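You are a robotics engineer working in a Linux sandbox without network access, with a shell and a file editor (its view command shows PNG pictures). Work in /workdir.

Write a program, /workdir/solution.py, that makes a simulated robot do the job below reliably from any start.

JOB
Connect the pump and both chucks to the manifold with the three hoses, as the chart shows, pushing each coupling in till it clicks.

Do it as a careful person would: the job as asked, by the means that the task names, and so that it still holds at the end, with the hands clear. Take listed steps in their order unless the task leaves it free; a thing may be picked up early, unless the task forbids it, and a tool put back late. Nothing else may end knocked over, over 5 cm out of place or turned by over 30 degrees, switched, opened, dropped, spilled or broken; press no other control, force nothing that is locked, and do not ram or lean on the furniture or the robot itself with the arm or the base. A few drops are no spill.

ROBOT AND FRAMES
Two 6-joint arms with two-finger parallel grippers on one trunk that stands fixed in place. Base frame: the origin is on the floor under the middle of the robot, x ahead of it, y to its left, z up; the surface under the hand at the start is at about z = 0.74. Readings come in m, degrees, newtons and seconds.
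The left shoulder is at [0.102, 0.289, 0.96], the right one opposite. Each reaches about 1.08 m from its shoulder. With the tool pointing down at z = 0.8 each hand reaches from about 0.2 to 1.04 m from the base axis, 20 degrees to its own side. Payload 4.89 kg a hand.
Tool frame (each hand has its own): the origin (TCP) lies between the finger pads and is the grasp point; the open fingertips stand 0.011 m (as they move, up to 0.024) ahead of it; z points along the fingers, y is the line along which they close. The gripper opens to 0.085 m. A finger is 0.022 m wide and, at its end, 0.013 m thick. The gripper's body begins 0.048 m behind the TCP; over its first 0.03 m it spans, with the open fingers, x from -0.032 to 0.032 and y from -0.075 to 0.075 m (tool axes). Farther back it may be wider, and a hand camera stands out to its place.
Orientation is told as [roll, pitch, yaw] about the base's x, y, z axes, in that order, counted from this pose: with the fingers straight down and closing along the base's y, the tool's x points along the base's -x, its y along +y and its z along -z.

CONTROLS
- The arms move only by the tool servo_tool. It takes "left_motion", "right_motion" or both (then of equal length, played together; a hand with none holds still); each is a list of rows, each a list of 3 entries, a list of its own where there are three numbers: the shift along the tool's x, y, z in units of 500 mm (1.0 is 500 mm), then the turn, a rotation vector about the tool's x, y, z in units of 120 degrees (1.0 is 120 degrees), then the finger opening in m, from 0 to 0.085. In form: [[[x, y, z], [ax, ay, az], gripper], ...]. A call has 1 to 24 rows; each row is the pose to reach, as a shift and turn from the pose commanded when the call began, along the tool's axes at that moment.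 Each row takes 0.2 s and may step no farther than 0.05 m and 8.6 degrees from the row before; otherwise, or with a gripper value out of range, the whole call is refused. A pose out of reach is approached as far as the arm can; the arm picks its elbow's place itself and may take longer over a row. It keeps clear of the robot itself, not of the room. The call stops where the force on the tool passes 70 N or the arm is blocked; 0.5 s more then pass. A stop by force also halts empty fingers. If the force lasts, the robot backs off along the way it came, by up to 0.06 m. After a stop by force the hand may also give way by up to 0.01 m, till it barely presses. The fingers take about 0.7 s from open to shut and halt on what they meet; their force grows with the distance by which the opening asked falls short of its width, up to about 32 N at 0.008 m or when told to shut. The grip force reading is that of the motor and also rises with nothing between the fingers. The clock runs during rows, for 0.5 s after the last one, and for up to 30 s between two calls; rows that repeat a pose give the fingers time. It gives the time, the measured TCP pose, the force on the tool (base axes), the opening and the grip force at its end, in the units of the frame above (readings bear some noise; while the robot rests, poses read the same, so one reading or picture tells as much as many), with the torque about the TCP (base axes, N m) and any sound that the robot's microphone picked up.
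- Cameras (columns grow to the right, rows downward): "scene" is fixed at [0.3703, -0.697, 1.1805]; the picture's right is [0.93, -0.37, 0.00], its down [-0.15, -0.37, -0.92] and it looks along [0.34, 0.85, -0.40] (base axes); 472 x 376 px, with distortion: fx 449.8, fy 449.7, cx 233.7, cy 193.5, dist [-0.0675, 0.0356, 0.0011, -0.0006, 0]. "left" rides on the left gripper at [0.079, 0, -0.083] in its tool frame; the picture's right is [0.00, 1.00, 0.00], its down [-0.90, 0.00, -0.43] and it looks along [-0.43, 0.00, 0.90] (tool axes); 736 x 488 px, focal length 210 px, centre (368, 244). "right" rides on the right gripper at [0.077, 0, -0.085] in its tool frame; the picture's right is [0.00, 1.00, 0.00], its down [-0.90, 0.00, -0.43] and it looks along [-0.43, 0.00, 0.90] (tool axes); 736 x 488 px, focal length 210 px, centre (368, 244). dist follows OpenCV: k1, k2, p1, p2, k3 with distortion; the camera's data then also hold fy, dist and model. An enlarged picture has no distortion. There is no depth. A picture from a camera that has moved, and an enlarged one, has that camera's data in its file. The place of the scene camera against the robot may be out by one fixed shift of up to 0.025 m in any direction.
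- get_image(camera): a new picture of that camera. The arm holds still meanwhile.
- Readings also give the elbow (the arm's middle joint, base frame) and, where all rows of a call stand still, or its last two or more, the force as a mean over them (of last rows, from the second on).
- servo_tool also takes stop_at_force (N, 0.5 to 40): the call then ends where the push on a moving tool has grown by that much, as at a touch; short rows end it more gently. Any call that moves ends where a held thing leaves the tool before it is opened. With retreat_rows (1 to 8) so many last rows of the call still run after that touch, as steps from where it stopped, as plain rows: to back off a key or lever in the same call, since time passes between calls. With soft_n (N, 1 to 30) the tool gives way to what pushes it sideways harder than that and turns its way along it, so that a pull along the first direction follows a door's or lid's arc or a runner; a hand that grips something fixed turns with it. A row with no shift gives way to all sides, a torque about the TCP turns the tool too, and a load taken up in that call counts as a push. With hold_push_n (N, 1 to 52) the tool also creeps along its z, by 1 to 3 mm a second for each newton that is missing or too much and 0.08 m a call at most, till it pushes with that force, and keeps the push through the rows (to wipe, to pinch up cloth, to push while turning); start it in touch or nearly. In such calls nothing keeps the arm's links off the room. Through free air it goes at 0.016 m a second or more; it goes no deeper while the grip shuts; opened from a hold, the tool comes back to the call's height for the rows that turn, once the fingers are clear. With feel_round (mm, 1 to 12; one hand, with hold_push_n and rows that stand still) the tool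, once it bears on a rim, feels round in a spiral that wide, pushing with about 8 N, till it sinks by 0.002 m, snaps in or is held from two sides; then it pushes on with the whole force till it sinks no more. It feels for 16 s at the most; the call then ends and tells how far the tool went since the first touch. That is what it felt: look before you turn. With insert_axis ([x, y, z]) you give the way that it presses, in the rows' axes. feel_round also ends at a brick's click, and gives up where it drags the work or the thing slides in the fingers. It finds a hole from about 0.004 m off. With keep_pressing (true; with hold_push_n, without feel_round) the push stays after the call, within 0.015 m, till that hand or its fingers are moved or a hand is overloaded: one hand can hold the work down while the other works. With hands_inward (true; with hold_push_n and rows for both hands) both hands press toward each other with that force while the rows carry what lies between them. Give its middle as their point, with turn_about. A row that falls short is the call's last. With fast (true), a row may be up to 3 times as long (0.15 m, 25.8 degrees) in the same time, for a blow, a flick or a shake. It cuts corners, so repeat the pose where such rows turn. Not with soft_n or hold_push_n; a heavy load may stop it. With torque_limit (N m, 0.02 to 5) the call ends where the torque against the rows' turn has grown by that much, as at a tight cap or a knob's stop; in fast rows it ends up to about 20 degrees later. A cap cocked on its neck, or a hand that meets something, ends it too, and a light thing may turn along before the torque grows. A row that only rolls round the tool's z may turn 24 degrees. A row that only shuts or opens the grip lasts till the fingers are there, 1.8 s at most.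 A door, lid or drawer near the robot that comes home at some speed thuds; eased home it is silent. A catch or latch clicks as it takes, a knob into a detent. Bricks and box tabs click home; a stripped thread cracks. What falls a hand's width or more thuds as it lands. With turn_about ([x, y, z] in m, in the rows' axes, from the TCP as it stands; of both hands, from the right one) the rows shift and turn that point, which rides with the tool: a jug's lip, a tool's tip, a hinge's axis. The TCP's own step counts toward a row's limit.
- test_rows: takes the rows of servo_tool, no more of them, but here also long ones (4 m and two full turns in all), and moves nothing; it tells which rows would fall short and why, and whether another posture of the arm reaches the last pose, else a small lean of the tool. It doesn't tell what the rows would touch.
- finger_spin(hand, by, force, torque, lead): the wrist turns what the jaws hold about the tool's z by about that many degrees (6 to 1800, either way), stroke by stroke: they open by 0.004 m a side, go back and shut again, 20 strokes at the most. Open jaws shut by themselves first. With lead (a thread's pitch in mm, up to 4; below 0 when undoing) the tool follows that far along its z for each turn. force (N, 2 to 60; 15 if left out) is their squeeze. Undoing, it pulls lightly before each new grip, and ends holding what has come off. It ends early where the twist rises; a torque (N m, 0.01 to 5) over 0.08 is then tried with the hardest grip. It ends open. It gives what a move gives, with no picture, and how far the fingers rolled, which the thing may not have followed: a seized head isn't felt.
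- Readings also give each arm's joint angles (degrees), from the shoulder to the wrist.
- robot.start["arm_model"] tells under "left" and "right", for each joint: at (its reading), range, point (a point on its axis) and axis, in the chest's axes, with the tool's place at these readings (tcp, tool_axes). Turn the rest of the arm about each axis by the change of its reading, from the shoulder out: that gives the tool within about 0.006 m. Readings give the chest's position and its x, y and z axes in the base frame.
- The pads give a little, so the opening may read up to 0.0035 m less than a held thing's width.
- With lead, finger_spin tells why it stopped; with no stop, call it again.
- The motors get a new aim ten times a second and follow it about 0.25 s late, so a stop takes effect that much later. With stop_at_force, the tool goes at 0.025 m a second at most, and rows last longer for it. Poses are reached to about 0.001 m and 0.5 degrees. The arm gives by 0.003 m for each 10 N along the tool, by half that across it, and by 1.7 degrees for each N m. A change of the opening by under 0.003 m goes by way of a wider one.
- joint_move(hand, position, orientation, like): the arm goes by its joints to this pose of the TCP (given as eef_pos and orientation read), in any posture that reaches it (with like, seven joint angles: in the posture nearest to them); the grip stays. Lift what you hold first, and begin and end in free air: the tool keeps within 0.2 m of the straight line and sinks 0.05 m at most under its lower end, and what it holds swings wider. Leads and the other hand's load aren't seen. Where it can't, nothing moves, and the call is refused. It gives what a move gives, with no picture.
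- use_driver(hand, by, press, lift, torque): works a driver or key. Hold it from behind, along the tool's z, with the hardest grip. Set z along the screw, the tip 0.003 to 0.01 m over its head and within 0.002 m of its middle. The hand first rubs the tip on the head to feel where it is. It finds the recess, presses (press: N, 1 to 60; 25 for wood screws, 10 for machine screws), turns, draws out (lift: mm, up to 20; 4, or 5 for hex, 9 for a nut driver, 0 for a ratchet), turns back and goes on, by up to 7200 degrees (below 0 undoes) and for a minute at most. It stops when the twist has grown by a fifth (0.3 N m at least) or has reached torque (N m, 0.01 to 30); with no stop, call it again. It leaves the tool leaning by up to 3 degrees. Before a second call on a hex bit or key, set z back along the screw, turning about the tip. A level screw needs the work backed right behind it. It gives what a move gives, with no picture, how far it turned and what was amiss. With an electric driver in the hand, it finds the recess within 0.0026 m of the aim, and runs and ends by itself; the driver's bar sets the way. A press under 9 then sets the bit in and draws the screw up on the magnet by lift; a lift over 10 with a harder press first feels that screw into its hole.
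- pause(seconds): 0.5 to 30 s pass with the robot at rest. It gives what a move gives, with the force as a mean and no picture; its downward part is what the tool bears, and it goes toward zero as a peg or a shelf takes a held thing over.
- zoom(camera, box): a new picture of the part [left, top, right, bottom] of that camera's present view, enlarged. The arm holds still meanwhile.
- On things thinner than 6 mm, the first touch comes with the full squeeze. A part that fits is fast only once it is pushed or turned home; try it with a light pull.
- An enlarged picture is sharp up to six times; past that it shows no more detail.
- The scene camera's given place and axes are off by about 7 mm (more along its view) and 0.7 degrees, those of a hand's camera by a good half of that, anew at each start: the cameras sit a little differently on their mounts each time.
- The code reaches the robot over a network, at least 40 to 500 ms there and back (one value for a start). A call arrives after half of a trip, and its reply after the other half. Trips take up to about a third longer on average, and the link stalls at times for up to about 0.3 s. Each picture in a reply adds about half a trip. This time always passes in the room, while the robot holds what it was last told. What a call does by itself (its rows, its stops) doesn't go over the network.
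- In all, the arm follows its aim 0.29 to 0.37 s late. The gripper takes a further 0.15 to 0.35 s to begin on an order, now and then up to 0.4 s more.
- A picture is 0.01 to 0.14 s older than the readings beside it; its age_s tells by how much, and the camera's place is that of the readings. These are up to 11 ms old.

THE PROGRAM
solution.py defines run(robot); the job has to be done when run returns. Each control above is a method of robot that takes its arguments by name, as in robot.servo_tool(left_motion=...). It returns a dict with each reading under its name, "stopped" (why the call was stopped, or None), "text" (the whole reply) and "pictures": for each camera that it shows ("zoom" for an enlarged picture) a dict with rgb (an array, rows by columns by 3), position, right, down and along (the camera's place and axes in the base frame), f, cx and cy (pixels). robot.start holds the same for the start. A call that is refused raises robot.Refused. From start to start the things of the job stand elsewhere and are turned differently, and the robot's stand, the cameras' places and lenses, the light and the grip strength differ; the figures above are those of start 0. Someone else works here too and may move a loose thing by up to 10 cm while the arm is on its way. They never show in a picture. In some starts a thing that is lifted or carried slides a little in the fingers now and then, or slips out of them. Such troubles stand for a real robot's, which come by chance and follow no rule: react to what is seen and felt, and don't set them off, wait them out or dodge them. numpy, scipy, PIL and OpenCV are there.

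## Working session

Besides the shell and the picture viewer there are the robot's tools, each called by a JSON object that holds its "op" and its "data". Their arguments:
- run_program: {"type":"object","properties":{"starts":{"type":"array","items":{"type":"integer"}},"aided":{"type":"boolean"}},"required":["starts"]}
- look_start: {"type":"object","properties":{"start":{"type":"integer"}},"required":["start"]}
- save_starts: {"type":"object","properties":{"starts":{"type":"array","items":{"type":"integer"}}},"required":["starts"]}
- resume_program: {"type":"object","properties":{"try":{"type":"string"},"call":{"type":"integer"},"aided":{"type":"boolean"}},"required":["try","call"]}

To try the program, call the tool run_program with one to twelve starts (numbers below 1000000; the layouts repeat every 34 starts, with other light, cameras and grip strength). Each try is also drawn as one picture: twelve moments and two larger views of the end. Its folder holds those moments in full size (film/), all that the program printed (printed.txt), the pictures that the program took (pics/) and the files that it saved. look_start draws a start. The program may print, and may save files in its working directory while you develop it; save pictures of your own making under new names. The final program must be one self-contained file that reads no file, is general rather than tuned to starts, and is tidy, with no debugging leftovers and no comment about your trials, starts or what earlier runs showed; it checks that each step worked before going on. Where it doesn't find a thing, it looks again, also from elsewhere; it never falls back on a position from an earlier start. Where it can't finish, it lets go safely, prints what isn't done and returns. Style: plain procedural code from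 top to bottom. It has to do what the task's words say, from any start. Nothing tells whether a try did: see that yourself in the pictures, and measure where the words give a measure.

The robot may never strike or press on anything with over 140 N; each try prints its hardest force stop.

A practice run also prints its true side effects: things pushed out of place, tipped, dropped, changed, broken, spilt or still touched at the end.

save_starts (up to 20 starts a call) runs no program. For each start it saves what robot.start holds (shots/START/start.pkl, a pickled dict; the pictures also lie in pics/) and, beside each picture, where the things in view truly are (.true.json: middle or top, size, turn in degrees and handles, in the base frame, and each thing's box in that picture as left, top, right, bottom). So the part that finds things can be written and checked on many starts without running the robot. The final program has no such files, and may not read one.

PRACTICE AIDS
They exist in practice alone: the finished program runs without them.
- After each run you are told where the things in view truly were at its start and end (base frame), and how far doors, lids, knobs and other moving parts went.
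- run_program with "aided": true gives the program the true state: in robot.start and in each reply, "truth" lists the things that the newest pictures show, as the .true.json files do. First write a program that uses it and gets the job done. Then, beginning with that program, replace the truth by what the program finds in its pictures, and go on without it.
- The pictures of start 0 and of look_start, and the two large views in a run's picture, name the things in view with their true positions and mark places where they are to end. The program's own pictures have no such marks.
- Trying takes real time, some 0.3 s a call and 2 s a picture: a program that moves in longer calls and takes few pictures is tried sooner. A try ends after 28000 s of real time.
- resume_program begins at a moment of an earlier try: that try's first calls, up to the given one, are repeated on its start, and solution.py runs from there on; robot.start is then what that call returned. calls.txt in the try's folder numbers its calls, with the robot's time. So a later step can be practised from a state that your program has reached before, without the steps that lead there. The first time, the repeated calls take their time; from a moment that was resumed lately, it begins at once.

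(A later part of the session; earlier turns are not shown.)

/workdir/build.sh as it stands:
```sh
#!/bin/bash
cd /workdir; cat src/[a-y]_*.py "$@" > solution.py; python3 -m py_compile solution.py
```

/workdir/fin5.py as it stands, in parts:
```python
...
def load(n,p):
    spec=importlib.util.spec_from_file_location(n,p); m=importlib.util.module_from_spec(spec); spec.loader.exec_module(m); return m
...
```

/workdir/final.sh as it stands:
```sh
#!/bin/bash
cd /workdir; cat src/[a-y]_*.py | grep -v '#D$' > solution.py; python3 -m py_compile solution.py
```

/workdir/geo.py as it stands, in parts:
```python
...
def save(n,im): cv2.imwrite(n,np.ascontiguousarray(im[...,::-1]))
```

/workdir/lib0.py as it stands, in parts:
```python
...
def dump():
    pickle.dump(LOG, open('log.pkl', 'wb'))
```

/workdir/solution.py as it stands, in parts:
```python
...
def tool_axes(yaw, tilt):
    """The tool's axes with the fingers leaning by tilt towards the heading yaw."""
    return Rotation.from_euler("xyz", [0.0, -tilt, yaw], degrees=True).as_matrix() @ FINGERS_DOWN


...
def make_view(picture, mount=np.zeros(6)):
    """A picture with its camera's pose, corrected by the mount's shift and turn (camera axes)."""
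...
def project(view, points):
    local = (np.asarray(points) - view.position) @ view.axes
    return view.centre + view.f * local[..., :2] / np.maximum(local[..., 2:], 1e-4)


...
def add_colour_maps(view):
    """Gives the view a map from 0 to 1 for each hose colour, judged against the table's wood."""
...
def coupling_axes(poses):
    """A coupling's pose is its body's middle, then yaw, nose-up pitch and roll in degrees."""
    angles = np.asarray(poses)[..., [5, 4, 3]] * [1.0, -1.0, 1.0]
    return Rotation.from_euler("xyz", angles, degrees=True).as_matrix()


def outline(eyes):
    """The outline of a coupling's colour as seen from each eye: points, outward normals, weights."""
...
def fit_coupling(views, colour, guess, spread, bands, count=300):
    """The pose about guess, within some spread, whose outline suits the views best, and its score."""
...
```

View /workdir/v/final_ports_2.png

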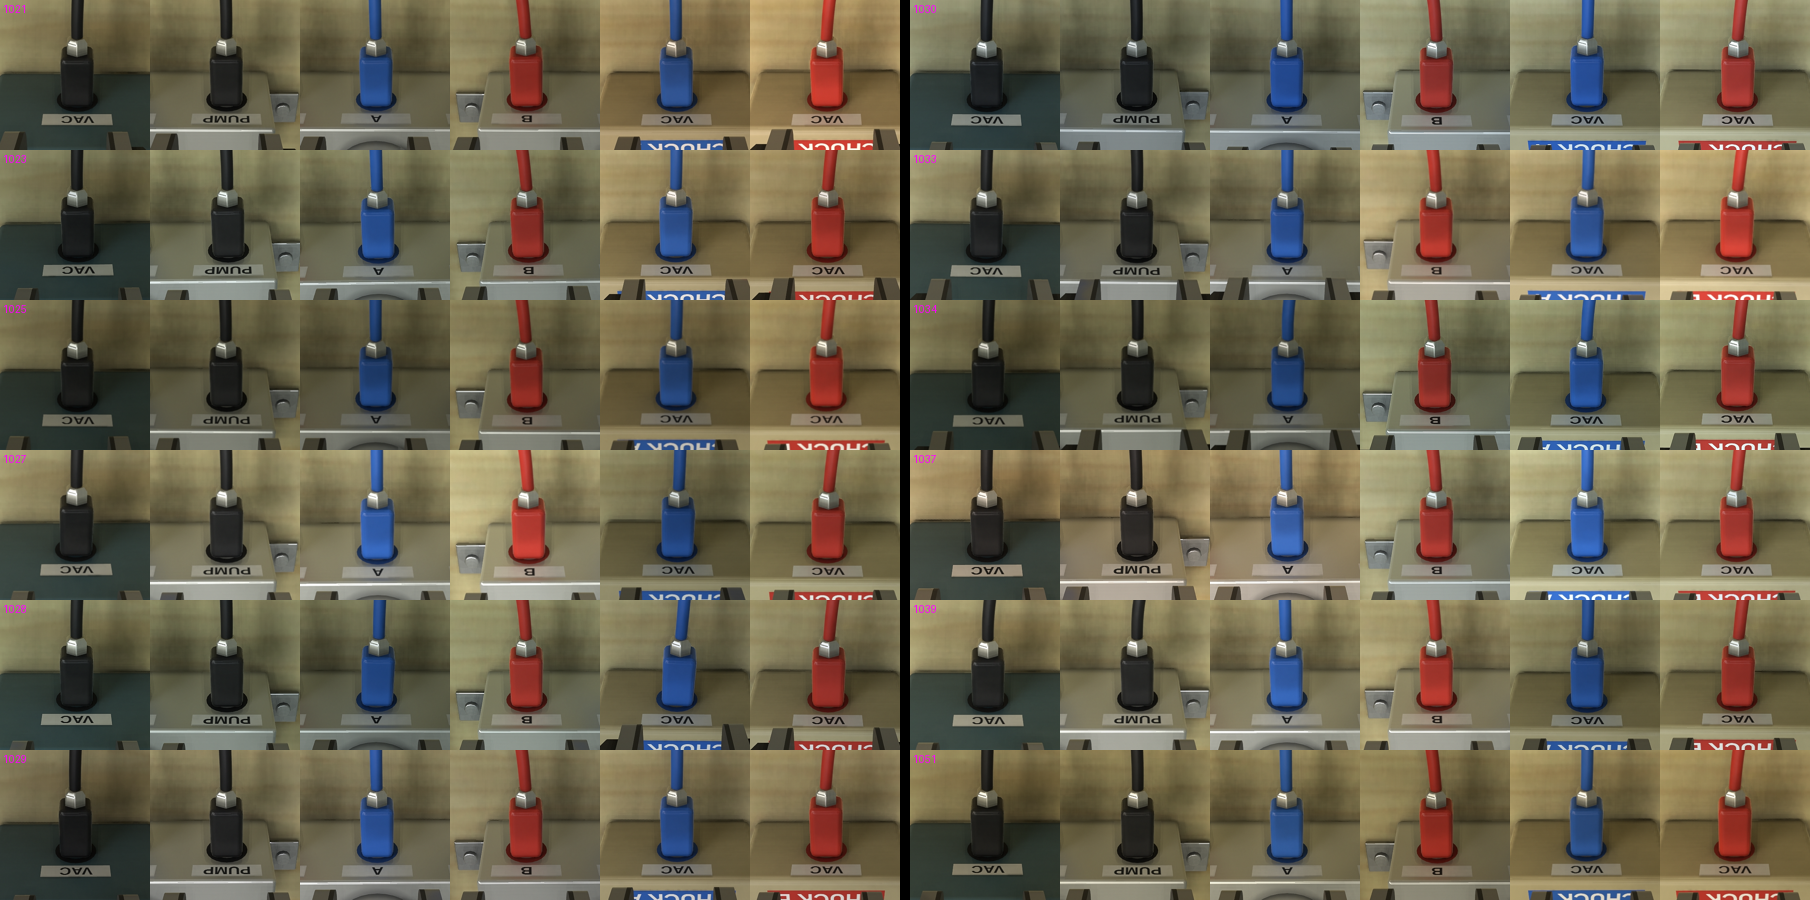

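View /workdir/v/final_extra2.png

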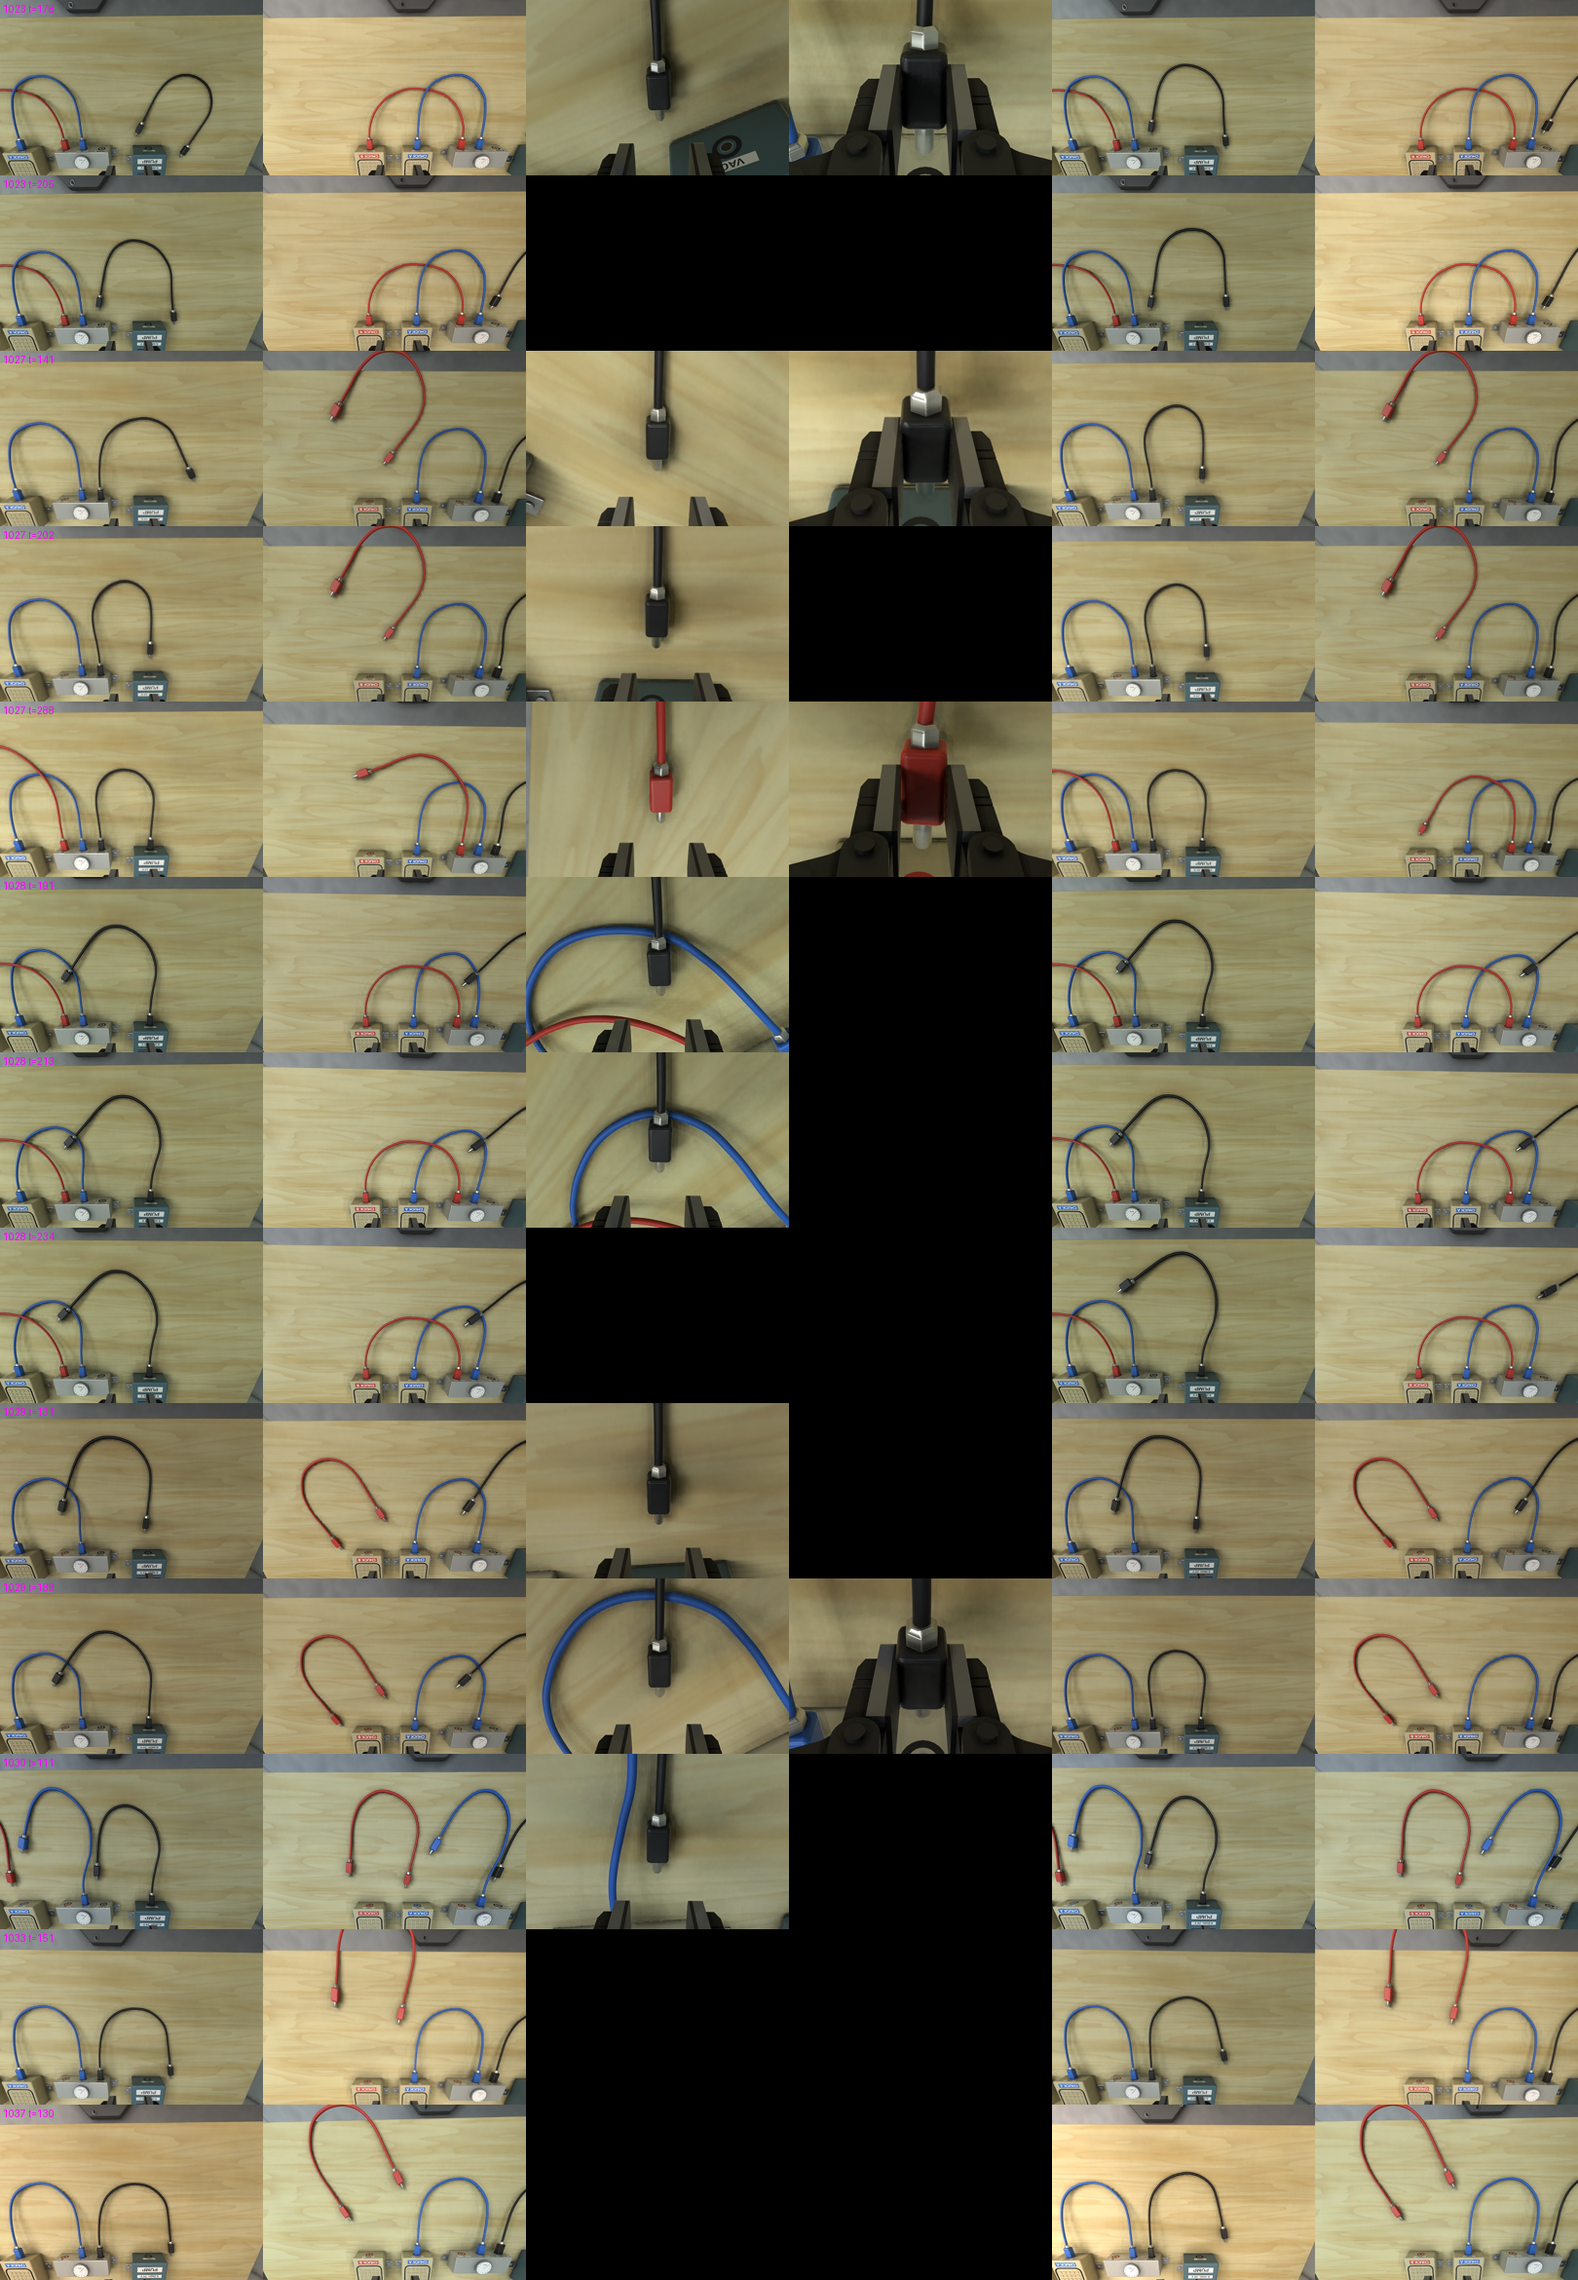

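```bash
cd /workdir && cat > fin7.py <<'E'
import glob,json,numpy as np
from PIL import Image, ImageDraw
S=Image.new('RGB',(440*4,292*2))
for j,(d,t0,t1) in enumerate((('runs/024_start1027',152,275),('runs/024_start1029',203,260))):
    calls=[l.split() for l in open(d+'/calls.txt')]
    kinds=[c[3] for c in calls]; t=[float(c[1]) for c in calls]
    zi=[i for i,k in enumerate(kinds) if k=='zoom']; P=dict(zip(zi,sorted(glob.glob(d+'/pics/*_zoom.png'))))
    k=0
    for i in zi:
        J=json.load(open(P[i][:-4]+'.json'))
        if t0<t[i]<t1 and J['position'][2]<0.89 and k<4:
            print(d,i+1,t[i],J)
            S.paste(Image.open(P[i]).convert('RGB').resize((440,292)),(440*k,292*j)); ImageDraw.Draw(S).text((440*k+3,292*j+3),'%s %.0f'%(d[-4:],t[i]),fill=(255,0,255)); k+=1
S.save('v/retry.png')
E
python3 fin7.py; ./build.sh devrun.py
```

```text
runs/024_start1027 96 156.8 {'position': [0.7329, 0.353, 0.8613], 'right': [0.0076, 0.9999, -0.0062], 'down': [0.8121, -0.0025, 0.5835], 'along': [0.5834, -0.0094, -0.8121], 'f': 916.6, 'cx': 365.8, 'cy': 82.9, 'age_s': 0.017}
runs/024_start1027 104 173.3 {'position': [0.7432, 0.3517, 0.8703], 'right': [0.0011, 1.0, 0.0058], 'down': [0.8621, -0.004, 0.5068], 'along': [0.5068, 0.0045, -0.8621], 'f': 916.6, 'cx': 365.8, 'cy': 87.2, 'age_s': 0.041}
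runs/024_start1027 111 183.7 {'position': [0.7411, 0.3535, 0.8689], 'right': [0.0024, 1.0, 0.0], 'down': [0.8538, -0.0021, 0.5207], 'along': [0.5207, -0.0013, -0.8538], 'f': 916.6, 'cx': 365.8, 'cy': 87.2, 'age_s': 0.029}
runs/024_start1027 143 236.6 {'position': [0.7339, 0.3519, 0.8625], 'right': [0.0023, 1.0, 0.0055], 'down': [0.814, -0.0051, 0.5809], 'along': [0.5809, 0.0031, -0.814], 'f': 909.0, 'cx': 365.8, 'cy': 86.4, 'age_s': 0.032}
runs/024_start1029 116 208.4 {'position': [0.7332, 0.1334, 0.8631], 'right': [-0.0019, 1.0, -0.0015], 'down': [0.8122, 0.0025, 0.5835], 'along': [0.5835, -0.0002, -0.8122], 'f': 968.2, 'cx': 381.8, 'cy': 55.4, 'age_s': 0.029}
runs/024_start1029 123 220.7 {'position': [0.7304, 0.1329, 0.8619], 'right': [-0.004, 1.0, -0.0036], 'down': [0.8129, 0.0054, 0.5825], 'along': [0.5825, -0.0006, -0.8129], 'f': 968.2, 'cx': 381.8, 'cy': 55.4, 'age_s': 0.028}
runs/024_start1029 129 232.0 {'position': [0.7322, 0.1335, 0.8634], 'right': [-0.0005, 1.0, -0.0015], 'down': [0.8152, 0.0012, 0.5792], 'along': [0.5792, -0.0009, -0.8152], 'f': 968.2, 'cx': 381.8, 'cy': 55.4, 'age_s': 0.046}
```

View /workdir/v/retry.png

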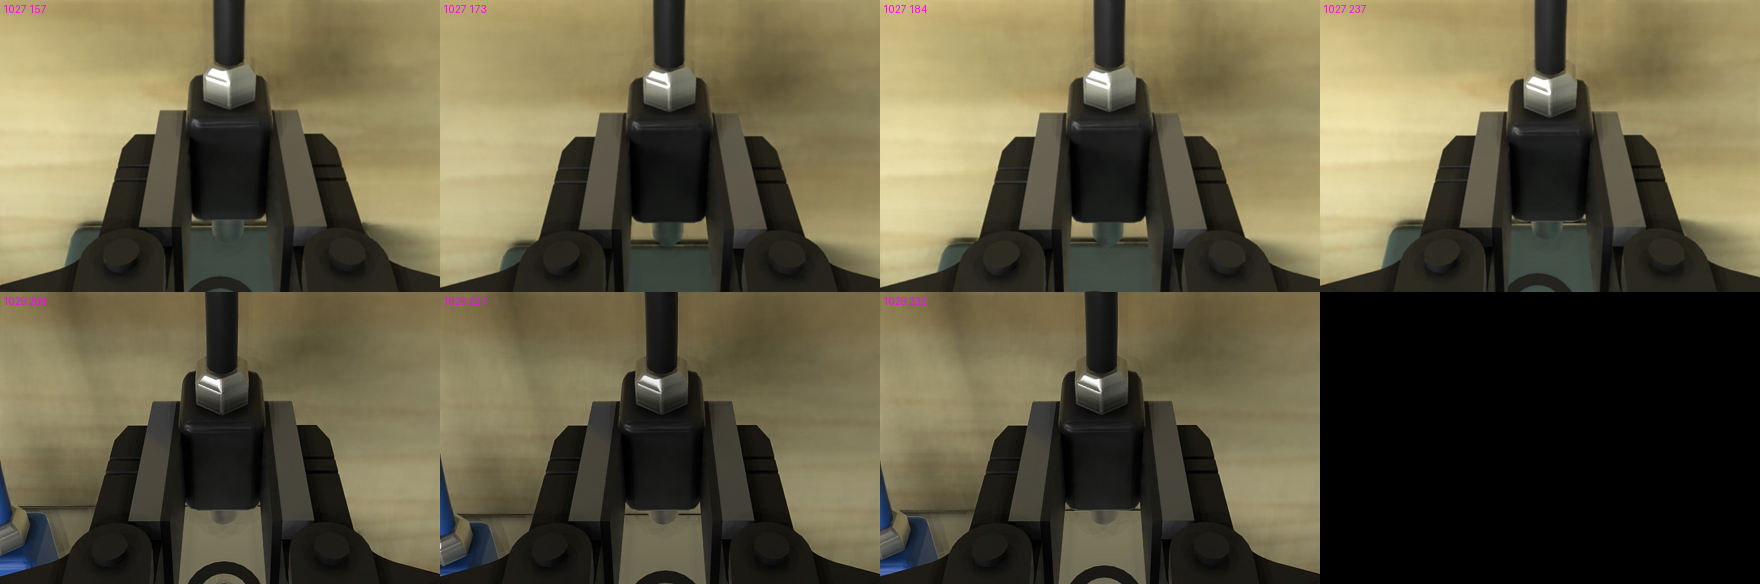

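{"op": "run_program", "data": {"starts": [1027,1029], "aided": true}}

```text
start 1027: the program ran to its end; ended at 332 s after 213 calls; force stops 0; side effects: none; picture: runs/025_start1027/film.png
truly, at the start (base frame, m): black hose middle [0.708, 0.38, 0.744]; black coupling middle [0.826, 0.477, 0.748], turned -84.0 degrees; black coupling middle [0.842, 0.307, 0.748], turned -84.0 degrees; blue hose middle [0.694, 0.074, 0.744]; blue coupling middle [0.813, 0.169, 0.748], turned -85.0 degrees; blue coupling middle [0.827, 0.0, 0.748], turned -85.0 degrees; red hose middle [0.618, -0.113, 0.744]; red coupling middle [0.77, -0.129, 0.748], turned -130.0 degrees; red coupling middle [0.661, -0.259, 0.748], turned -130.0 degrees
truly, at the end (base frame, m): black hose middle [0.756, 0.276, 0.756]; black coupling middle [0.883, 0.349, 0.772], turned -90.0 degrees; black coupling middle [0.883, 0.204, 0.772], turned -90.0 degrees; blue hose middle [0.759, 0.055, 0.755]; blue coupling middle [0.883, 0.149, 0.772], turned -90.0 degrees; blue coupling middle [0.883, -0.041, 0.772], turned -90.0 degrees; red hose middle [0.771, -0.046, 0.759]; red coupling middle [0.883, 0.094, 0.772], turned -89.0 degrees; red coupling middle [0.883, -0.186, 0.772], turned -90.0 degrees
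All three hoses are connected.

start 1029: the program ran to its end; ended at 381 s after 218 calls; force stops 0; side effects: none; picture: runs/025_start1029/film.png
truly, at the start (base frame, m): black hose middle [0.658, 0.274, 0.745]; black coupling middle [0.81, 0.265, 0.748], turned -127.0 degrees; black coupling middle [0.707, 0.129, 0.749], turned -128.0 degrees; blue hose middle [0.652, 0.102, 0.744]; blue coupling middle [0.804, 0.116, 0.748], turned -118.0 degrees; blue coupling middle [0.724, -0.033, 0.748], turned -118.0 degrees; red hose middle [0.721, -0.35, 0.744]; red coupling middle [0.785, -0.211, 0.748], turned -59.0 degrees; red coupling middle [0.874, -0.356, 0.748], turned -59.0 degrees
truly, at the end (base frame, m): black hose middle [0.757, 0.207, 0.756]; black coupling middle [0.883, 0.278, 0.772], turned -90.0 degrees; black coupling middle [0.883, 0.133, 0.772], turned -90.0 degrees; blue hose middle [0.759, -0.016, 0.755]; blue coupling middle [0.883, 0.078, 0.772], turned -90.0 degrees; blue coupling middle [0.883, -0.112, 0.772], turned -90.0 degrees; red hose middle [0.771, -0.117, 0.759]; red coupling middle [0.883, 0.023, 0.772], turned -89.0 degrees; red coupling middle [0.883, -0.257, 0.772], turned -90.0 degrees
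All three hoses are connected.
```

```bash
cd /workdir && python3 odd2.py 025 | cut -c1-200; grep -hE "held|push|felt|feel" runs/025_start1029/out.txt | cut -c1-230 | head -40; grep -h "held" runs/025_start1027/out.txt | cut -c1-230; grep -n "def see_grip" -A22 src/p_work.py
```

```text
== runs/025_start1027 8 goes 1 surveys END t=332.0 call=213
   manifold B left  t=180.2 hover down closed !!STOP carried [': the held thing left the tool']
   chuck B right  t=239.7 hover down closed carried held LAY carried []
== runs/025_start1029 9 goes 1 surveys END t=380.6 call=218
   manifold A left  t=47.9 hover down closed !!STOP carried [': the held thing left the tool']
   manifold A left  t=70.8 hover down closed !!STOP carried [': the held thing left the tool']
   manifold PUMP left  t=207.0 hover down closed !!STOP carried [': the held thing left the tool']
  !!STOP t=64.6 call=34 stopped in row 7 (left hand): the held thing left the tool; the commanded pose is now the measured one
  carried 0.0 [-0.2 -0.2  0.6] stopped in row 7 (left hand): the held thing left the tool; the commanded pose is now the measured one None
  !!STOP t=88.8 call=47 stopped in row 7 (left hand): the held thing left the tool; the commanded pose is now the measured one
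  carried 0.0 [ 0.5 -0.2 -0.4] stopped in row 7 (left hand): the held thing left the tool; the commanded pose is now the measured one None
  held [(([ 0.0008, -0.0012,  0.8224]), 0.78), (([ 0.0009, -0.0012,  1.5958]), 0.76)] tip -0.0007 TRUE[ 0.1  0.1 -0.9 -0.1 -0.2  0. ]
  push -0.0010 [-0.3  0.3  0. ] True snap 0.017
  held [(([ 0.0009, -0.0011,  1.6162]), 0.81), (([ 0.0013, -0.0015,  2.0541]), 0.82)] tip -0.0003 TRUE[-1.  -0.  -1.   0.2  0.4  0. ]
  push -0.0005 [-1.1  0.4 -0.3] True snap 0.0172
  held [(([-0.    ,  0.0003,  0.9641]), 0.34), (([ 0.001 , -0.0003,  2.197 ]), 0.4)] tip 0.0008 TRUE[-0.4 -0.6 -0.4 -0.1 -0.1  0. ]
  push -0.0011 [-1.2 -0.2 -0.8] True snap 0.0171
  !!STOP t=221.9 call=122 stopped in row 8 (left hand): the held thing left the tool; the commanded pose is now the measured one
  carried 0.0001 [-0.8 -0.2  0.2] stopped in row 8 (left hand): the held thing left the tool; the commanded pose is now the measured one None
  held [(([ 0.0008, -0.0007, -2.1661]), 0.52), (([ 0.0013, -0.0011, -2.5991]), 0.51)] tip -0.0017 TRUE[-0.8  0.5  0.4 -0.  -3.3  0. ]
  push -0.0022 [ 2.6 -0.3 -1.8] True snap 0.0168
  held [(([ 0.0008, -0.001 ,  4.6779]), 0.81), (([ 0.0018, -0.0015,  5.4715]), 0.79)] tip 0.0013 TRUE[ 0.6  0.3 -0.7 -0.1  3.9  0. ]
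  push -0.0006 [-1.  -0.3 -0.6] True snap 0.0165
  held [(([-0.0001,  0.0001,  0.2327]), 0.8), (([ 0.0005, -0.0006,  1.1214]), 0.81)] tip 0.0002 TRUE[-0.3 -0.1 -0.7  0.2 -0.1  0. ]
  push -0.0011 [ 0.8  2.5 -0.5] True snap 0.0166
  held [(([ 0.0006, -0.    ,  0.9402]), 0.81), (([ 0.001 , -0.0004,  1.0493]), 0.82)] tip 0.0005 TRUE[-1.  -0.4  0.2  0.1 -0.2  0. ]
  held [(([ 0.0004, -0.0003,  0.8398]), 0.73), (([ 0.0016, -0.0014,  1.8484]), 0.78)] tip 0.0001 TRUE[ 1.1 -0.2  0.5  0.5  0.2  0. ]
  held [(([ 0.0009, -0.0002,  1.3612]), 0.51), (([ 0.0012, -0.0005,  1.6123]), 0.51)] tip 0.0005 TRUE[-1.1  0.4 -0.2  0.3  1.   0. ]
  held [(([ 0.0009, -0.0015,  1.4003]), 0.49), (([ 0.0011, -0.0016,  1.7109]), 0.48)] tip -0.0008 TRUE[-2.5  0.3 -0.   0.4 -0.3  0. ]
  !!STOP t=196.5 call=121 stopped in row 8 (left hand): the held thing left the tool; the commanded pose is now the measured one
  carried 0.0001 [-1.6 -1.3  0.1] stopped in row 8 (left hand): the held thing left the tool; the commanded pose is now the measured one None
  held [(([-0.0003,  0.001 , -0.4022]), 0.72), (([0.0008, 0.0003, 1.0304]), 0.77)] tip 0.0008 TRUE[-0.7  0.6  0.6 -1.  -0.1  0. ]
  held [(([-0.0002, -0.0038, 18.3999]), 0.72), (([ 0.0009, -0.0046, 21.1105]), 0.71)] tip 0.0050 TRUE[ 0.4  0.4 -4.1  0.4 17.9  0. ]
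  held [(([ 0.0001, -0.0002,  2.4643]), 0.76), (([ 0.001, -0.001,  3.116]), 0.81)] tip 0.0010 TRUE[ 1.   0.1 -0.7 -0.5  2.1  0. ]
106:def see_grip(job, arm, colour, grip):
107-    """The grip as the hand's camera shows it, or None where that makes no sense."""
108-    expected = held_pose(arm, grip)
109-    view = look_at(job, arm, expected[:3], 0.065)
110-    view.maps["black"] = view.dark
111-    bands = (0.003, 0.002, 0.0015, 0.001, 0.001, 0.0006, 0.0006, 0.0004)
112-    fits = [fit_coupling([view], colour, expected + np.append(slide * arm.axes[:, 2], [0, pitch, 0]),
113-                         (0.001, 0.0005, 0.003, 0, 8, 0), bands, 200)
114-            for slide, pitch in ((0.0, 0.0), (0.005, 12.0))]
115-    pose, score = fits[1] if fits[1][1] > fits[0][1] + 0.08 else fits[0]
116-    tips = [place[:3] + NIPPLE_TIP * coupling_axes(place)[:, 0] for place in (pose, expected)]
117-    say('  held', [((p - expected)[[0, 2, 4]].round(4), round(s, 2)) for p, s in fits], 'tip %.4f' % (tips[0] - tips[1])[2], truth_of(colour, expected)); keep('held', view, pose)  #D
118-    if score < 0.25:
119-        return None
120-    return grip if abs(tips[0][2] - tips[1][2]) < 0.002 and abs(pose[4] - expected[4]) < 4 else grip_of(arm, pose)
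121-
122-
123-def held_gap(job, arm, grip, port):
124-    return gap_to_seat(job, port, held_pose(arm, grip))
125-
126-
127-def clicks(reply):
128-    return "snap" in str(reply.get("heard"))
```

```bash
cd /workdir && ./final.sh && cat > held1.py <<'E'
import glob,json,sys,numpy as np,cv2,pickle
from PIL import Image, ImageDraw
from scipy.spatial.transform import Rotation as Ro
import solution as s
np.set_printoptions(precision=1,suppress=True,linewidth=200)
def raw_axes(p): return np.column_stack([p['right'],p['down'],p['along']])
def cases():
    out=[]
    for n,t0,t1 in (('1027',152,275),('1029',203,260)):
        L=[it for it in pickle.load(open('runs/025_start%s/log.pkl'%n,'rb')) if it[0]=='held']
        name,pic,x=L[3 if n=='1027' else 3]
        A=raw_axes(pic); mount=np.r_[A.T@(x['position']-pic['position']),Ro.from_matrix(A.T@x['axes']).as_rotvec()]
        t=min([t for t in x['truth'] if t['name']=='black coupling'],key=lambda t:np.linalg.norm(np.array(t['centre'])-x['pose'][:3]))
        c=np.array(t['centre'])-0.0065*s.coupling_axes(np.array([0,0,0,t['yaw']+90,t['tilt']-90,0.]))[:,0]
        local=A.T@(c-pic['position']); tilt0=np.degrees(np.arcsin(pic['along'][0]))
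        d='runs/024_start'+n
        calls=[l.split() for l in open(d+'/calls.txt')]
        zi=[i for i,c in enumerate(calls) if c[3]=='zoom']; P=dict(zip(zi,sorted(glob.glob(d+'/pics/*_zoom.png'))))
        for i in zi:
            J=json.load(open(P[i][:-4]+'.json'))
            if t0<float(calls[i][1])<t1 and J['position'][2]<0.89:
                J['rgb']=np.array(Image.open(P[i]).convert('RGB'))
                v=s.add_colour_maps(s.make_view(J,mount))
                e=np.r_[J['position']+raw_axes(J)@local,0,np.degrees(np.arcsin(J['along'][0]))-tilt0,0]
                out.append((n+' '+calls[i][1],v,e))
    return out
if __name__=='__main__':
    ims=[]
    for n,v,e in cases():
        v.maps['black']=v.dark
        z=s.tool_axes(0,10)[:,2]
        fits=[s.fit_coupling([v],'black',e+np.append(sl*z,[0,p,0]),(0.001,0.0005,0.003,0,8,0),(0.003,0.002,0.0015,0.001,0.001,0.0006,0.0006,0.0004),200) for sl,p in ((0,0),(0.005,12))]
        print(n,[((p-e)[[0,2,4]]*[1000,1000,1],round(sc,2)) for p,sc in fits])
        im=np.hstack([v.rgb[:,200:536],np.dstack([v.dark[:,200:536]*255]*3).astype(np.uint8)]).copy()
        for pose,col in ((e,(0,255,0)),(fits[0][0],(255,0,255))):
            ax=s.coupling_axes(pose); pts,_,w=s.outline((ax.T@(v.position-pose[:3]))[None])
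            for q in s.project(v,pose[:3]+pts[0][w[0]>0]@ax.T):
                for o in (0,336): cv2.circle(im,(int(q[0])-200+o,int(q[1])),2,col,-1)
        ims.append(im[60:460])
    Image.fromarray(np.vstack([np.hstack(ims[0:2]),np.hstack(ims[4:6])])).save('v/held1.png')
E
python3 held1.py
```

```text
1027 156.8 [(array([-0.2,  1. ,  2.2]), 0.39), (array([0.6, 0.4, 2.6]), 0.42)]
1027 173.3 [(array([0.1, 1.2, 3.1]), 0.42), (array([ 2.2, -1.3,  4.7]), 0.49)]
1027 183.7 [(array([ 0.9, -0.1,  3.4]), 0.44), (array([ 2.8, -2. ,  5.5]), 0.5)]
1027 236.6 [(array([0.1, 1.7, 0.2]), 0.38), (array([0.8, 1.2, 0.6]), 0.41)]
1027 270.8 [(array([  0.7,   3.8, -33.1]), 0.19), (array([ 1.3, -4.8,  5.3]), 0.06)]
1029 208.4 [(array([-0.1, -1.4, -4.5]), 0.43), (array([ 1.8, -3.1, -2.6]), 0.53)]
1029 220.7 [(array([-0.1, -1.5, -3.7]), 0.51), (array([ 0.8, -2.3, -3.2]), 0.53)]
1029 232.0 [(array([-1.2, -0.6, -4.4]), 0.43), (array([ 1.7, -3.3, -2.4]), 0.53)]
```

View /workdir/v/held1.png

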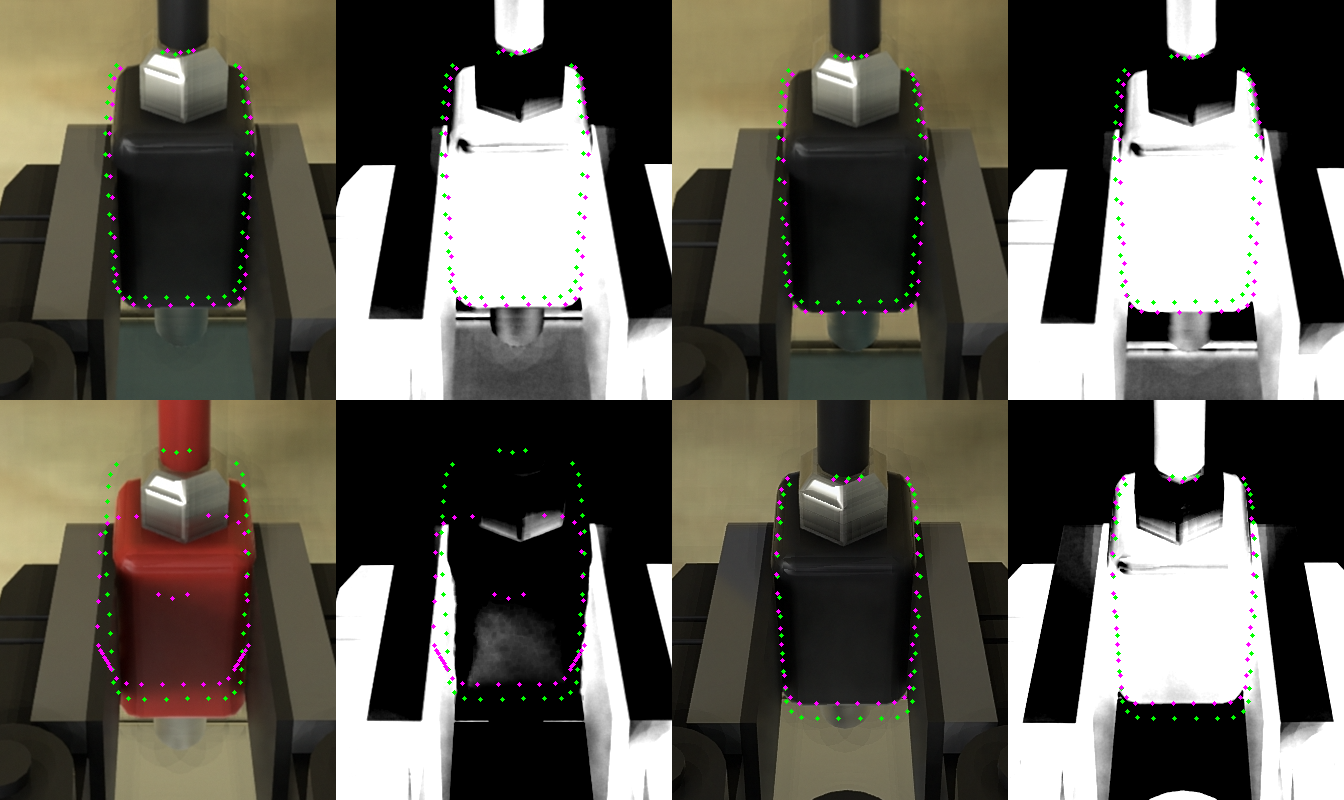

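```bash
cd /workdir && cat > held2.py <<'E'
import glob,json,sys,re,numpy as np,cv2,pickle
import solution as s
out=[]
for f in sorted(glob.glob('runs/*/log.pkl')):
    try: L=pickle.load(open(f,'rb'))
    except Exception: continue
    held=[it for it in L if it[0]=='held' and len(it)==3 and isinstance(it[2],dict) and it[2].get('truth')]
    if not held: continue
    lines=[l for l in open(f.replace('log.pkl','out.txt')) if l.startswith('  held')]
    if len(lines)!=len(held): print('skip',f); continue
    for (name,pic,x),l in zip(held,lines):
        m=re.search(r'TRUE\[(.*)\]',l)
        if not m: continue
        d=np.array([float(a) for a in m.group(1).split()]); d[:3]/=1000
        T=[t for t in x['truth'] if t['name'].endswith('coupling')]
        t=min(T,key=lambda t:np.linalg.norm(np.array(t['centre'])-x['pose'][:3]))
        y,p=t['yaw']+90,t['tilt']-90
        true=np.r_[np.array(t['centre'])-0.0065*s.coupling_axes(np.array([0,0,0,y,p,0.]))[:,0],y,p,0]
        out.append(dict(run=f[5:-8],clock=x['clock'],pic=pic,position=x['position'],axes=x['axes'],true=true,expected=true-d,colour=t['name'].split()[0]))
pickle.dump(out,open('held.pkl','wb'))
import collections
print(collections.Counter((o['run'][:3],o['colour']) for o in out))
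np.set_printoptions(precision=1,suppress=True,linewidth=200)
for o in out:
    d=(o['true']-o['expected'])[[0,2,4]]*[1000,1000,1]
    if abs(d[1])>1.5 or abs(d[2])>3: print(o['run'],o['clock'],o['colour'],d)
E
python3 held2.py
```

```text
Counter({('010', 'red'): 26, ('010', 'blue'): 25, ('010', 'black'): 25, ('013', 'blue'): 18, ('018', 'red'): 18, ('020', 'red'): 14, ('015', 'red'): 13, ('015', 'black'): 12, ('015', 'blue'): 12, ('020', 'black'): 12, ('020', 'blue'): 12, ('013', 'red'): 10, ('013', 'black'): 10, ('009', 'red'): 9, ('016', 'red'): 9, ('016', 'black'): 9, ('009', 'blue'): 8, ('009', 'black'): 8, ('016', 'blue'): 8, ('025', 'red'): 5, ('025', 'blue'): 4, ('025', 'black'): 4})
009_start1 147.8 red [ 1.5 -3.8 20. ]
009_start8 84.7 blue [-0.2 -0.9  4.8]
010_start13 109.5 blue [0.7 0.1 5.8]
010_start19 126.8 blue [ 0.1 -1.2  4. ]
010_start2 68.5 black [ 0.4 -6.  20.9]
010_start2 279.7 red [-0.5 -0.7  4.3]
010_start3 98.0 red [ 0.6 -3.8 18. ]
010_start3 126.5 red [ 1.  -2.3 15.1]
015_start15 136.0 blue [ 0.  -1.2  3.7]
015_start19 126.0 red [-0.8 -1.1  3.9]
015_start9 86.2 black [-1.  -0.1 -3.1]
016_start41 130.0 black [-0.2 -6.8 17. ]
016_start48 465.2 red [ 1.3 -8.8 21.1]
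018_start6 339.0 red [-1.7  0.3  3.1]
020_start19 90.3 black [ 0.4 -1.   3.5]
020_start19 326.2 blue [-0.2 -1.3  6.1]
020_start6 70.9 blue [-0.4 -1.3  4.1]
020_start6 260.5 red [-0.5 -1.   3.2]
025_start1027 257.7 red [ 0.4 -4.1 17.9]
025_start1029 246.0 black [-0.8  0.4 -3.3]
025_start1029 282.6 red [ 0.6 -0.7  3.9]
```

```bash
cd /workdir && cat > held3.py <<'E'
import glob,json,sys,re,numpy as np,cv2,pickle
import solution as s
from multiprocessing import Pool
np.set_printoptions(precision=1,suppress=True,linewidth=200)
H=pickle.load(open('held.pkl','rb'))
bands=(0.003,0.002,0.0015,0.001,0.001,0.0006,0.0006,0.0004)
def view(o):
    pic=o['pic']; rgb=pic['rgb'] if pic['rgb'].ndim==3 else cv2.imdecode(pic['rgb'],1)
    v=s.make_view(dict(pic,rgb=rgb)); v.position,v.axes=o['position'],o['axes']; s.add_colour_maps(v); v.maps['black']=v.dark
    return v
def tip(p): return (p[:3]+s.NIPPLE_TIP*s.coupling_axes(p)[:,0])[2]
def method(v,c,e,sx,second,margin):
    z=s.tool_axes(0,10)[:,2]
    fits=[s.fit_coupling([v],c,e+np.append(sl*z,[0,p,0]),(sx,0.0005,0.003,0,8,0),bands,200) for sl,p in ((0,0),second)]
    return fits[1] if fits[1][1]>fits[0][1]+margin else fits[0]
M={'now':(0.001,(0.005,12),0.08),'x.3':(0.0003,(0.005,12),0.08),'x0':(0.0,(0.005,12),0.08),'x0b':(0.0,(0.005,18),0.08)}
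def work(o):
    v=view(o); r={'nominal':(o['expected'],1)}
    for k,a in M.items(): r[k]=method(v,o['colour'],o['expected'],*a)
    return r
if __name__=='__main__':
    R=Pool(8).map(work,H)
    slid=np.array([abs((o['true']-o['expected'])[4])>10 for o in H]); black=np.array([o['colour']=='black' for o in H])
    for k in R[0]:
        E=np.array([[1000*(tip(r[k][0])-tip(o['true'])),(r[k][0]-o['true'])[4],1000*(r[k][0]-o['true'])[2]] for r,o in zip(R,H)])
        for n,m in (('black',black&~slid),('colour',~black&~slid)):
            print('%8s %7s'%(k,n),'mean',E[m].mean(0),'sd',E[m].std(0),'min',E[m].min(0),'max',E[m].max(0),'n>2mm',(np.abs(E[m,0])>2).sum(),'of',m.sum())
        print('     slid tip',E[slid,0],'pitch',E[slid,1])
E
time python3 held3.py
```

```text
 nominal   black mean [0.2 0.1 0.1] sd [0.5 0.9 0.4] min [-0.7 -3.5 -0.8] max [1.6 3.3 1.2] n>2mm 0 of 78
 nominal  colour mean [-0.1 -0.4  0.1] sd [0.6 1.2 0.5] min [-2.9 -6.1 -1.4] max [2.5 2.8 1.3] n>2mm 2 of 186
     slid tip [-5.8 -4.  -4.9 -5.  -1.4 -1.3 -4.5] pitch [-20.  -20.9 -18.  -15.1 -17.  -21.1 -17.9]
     now   black mean [-0.5 -0.1 -0.5] sd [0.7 0.7 0.8] min [-2.  -1.4 -2.5] max [1.5 1.5 1.7] n>2mm 1 of 78
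     now  colour mean [ 0.2  0.8 -0.2] sd [0.7 0.7 0.8] min [-1.6 -0.6 -2.2] max [2.2 2.9 1.7] n>2mm 2 of 186
     slid tip [ -0.2  -0.5   0.4   1.4  -0.1 -11.4   0.4] pitch [ -0.3  -0.6  -0.    1.5  -3.7 -29.    0.1]
     x.3   black mean [-0.3 -0.1 -0.2] sd [0.6 0.6 0.6] min [-1.6 -1.6 -2. ] max [1.1 1.6 1.1] n>2mm 0 of 78
     x.3  colour mean [0.3 0.5 0.1] sd [0.6 0.6 0.7] min [-1.  -1.1 -1.5] max [2.  2.3 1.6] n>2mm 1 of 186
     slid tip [-0.   0.2  0.4  1.5 -0.2  0.2  0.6] pitch [-0.6 -2.7  0.3  0.8 -1.2 -1.4  1. ]
      x0   black mean [-0.3 -0.2 -0.2] sd [0.6 0.7 0.6] min [-1.5 -1.8 -1.7] max [1.9 2.  1.7] n>2mm 0 of 78
      x0  colour mean [0.4 0.5 0.1] sd [0.6 0.6 0.7] min [-0.9 -1.2 -1.7] max [2.4 2.9 1.7] n>2mm 1 of 186
     slid tip [-0.7 -1.1  0.6  1.   0.   0.   0.6] pitch [-1.7 -5.   0.3 -0.5 -2.3 -3.4  1. ]
     x0b   black mean [-0.4 -0.2 -0.3] sd [0.6 0.7 0.6] min [-1.8 -1.8 -1.9] max [1.3 2.7 1.1] n>2mm 0 of 78
     x0b  colour mean [0.4 0.5 0.1] sd [0.6 0.6 0.6] min [-0.9 -1.2 -1.6] max [2.4 2.7 1.7] n>2mm 1 of 186
     slid tip [-0.7 -1.1  0.6  1.   0.   0.   0.6] pitch [-1.7 -5.   0.3 -0.5 -2.3 -3.4  1. ]
real	5m1.231s
user	9m33.774s
sys	0m4.682s
```

```bash
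cd /workdir && cat > held4.py <<'E'
import os; os.environ['OMP_NUM_THREADS']='1'; os.environ['OPENBLAS_NUM_THREADS']='1'
import numpy as np, solution as s, held1, held3
C=[c for c in held1.cases() if not c[0].endswith('270.8')]
rng=np.random.default_rng(1)
for n,v,e in C:
    v.maps['black']=v.dark
    for sx in (0.001,0.0003):
        E=[]
        for k in range(8):
            g=e+np.r_[rng.normal(0,0.0006),rng.normal(0,0.0003),rng.normal(0,0.0004),0,0,0]
            p,sc=held3.method(v,'black',g,sx,(0.005,12),0.08)
            E.append([1000*(held3.tip(p)-held3.tip(e)),p[4]-e[4]])
        E=np.array(E); print(n,sx,'tip',E[:,0],'pitch',E[:,1])
E
time python3 held4.py
```

```text
1027 156.8 0.001 tip [2.1 2.3 1.4 2.1 1.4 1.9 1.7 2.2] pitch [2.8 2.  4.7 4.1 5.1 3.8 2.7 3.4]
1027 156.8 0.0003 tip [2.9 2.1 1.5 1.6 2.4 2.1 2.2 2.2] pitch [1.1 2.3 4.1 4.  2.4 3.  2.8 3.2]
1027 173.3 0.001 tip [2.7 3.1 1.9 2.7 1.8 1.8 2.  2.2] pitch [3.6 2.5 4.3 3.4 3.3 3.4 3.6 3.3]
1027 173.3 0.0003 tip [3.2 2.7 2.1 2.5 1.9 1.9 1.6 2.9] pitch [2.9 3.3 2.9 3.2 3.3 2.7 3.6 3.3]
1027 183.7 0.001 tip [1.4 2.8 2.9 1.6 0.9 1.9 2.3 1.6] pitch [5.4 4.2 3.2 4.8 5.  3.9 2.6 5. ]
1027 183.7 0.0003 tip [1.8 1.7 3.5 2.9 2.9 3.2 2.1 1.6] pitch [4.1 3.2 2.9 3.5 3.4 3.  3.3 3.6]
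1027 236.6 0.001 tip [1.2 1.7 1.6 2.1 0.4 1.9 1.8 1.2] pitch [ 1.2  0.9  0.9 -0.5 -0.6  0.6 -0.   1.7]
1027 236.6 0.0003 tip [2.1 1.9 2.1 2.1 1.7 1.  2.  2.1] pitch [ 0.   0.5 -0.6 -0.7  0.5  1.6 -0.3  0.1]
1029 208.4 0.001 tip [-3.5 -3.5 -3.6 -4.2 -3.3 -4.6 -3.7 -3.4] pitch [-4.1 -3.7 -4.1 -3.1 -4.4 -3.5 -5.1 -4.4]
1029 208.4 0.0003 tip [-3.2 -3.4 -3.5 -3.4 -3.6 -3.8 -3.6 -4. ] pitch [-4.4 -3.7 -4.  -4.1 -3.7 -3.7 -4.  -4.3]
1029 220.7 0.001 tip [-3.4 -3.  -3.2 -4.1 -2.9 -3.2 -3.9 -3.7] pitch [-3.7 -4.6 -3.4 -4.2 -4.5 -4.6 -4.  -3.2]
1029 220.7 0.0003 tip [-3.4 -3.3 -3.6 -4.3 -3.3 -3.5 -3.2 -3.4] pitch [-3.6 -3.9 -4.2 -2.5 -3.1 -3.8 -3.6 -3.5]
1029 232.0 0.001 tip [-3.1 -3.5 -3.8 -3.5 -3.6 -3.  -4.4 -4. ] pitch [-4.2 -3.7 -2.8 -3.6 -2.7 -4.1 -1.7 -2.8]
1029 232.0 0.0003 tip [-3.4 -3.3 -2.5 -3.2 -3.1 -3.  -3.9 -3.1] pitch [-4.3 -3.6 -4.1 -3.5 -3.3 -3.5 -4.2 -4. ]
real	1m6.956s
user	1m6.532s
sys	0m0.244s
```

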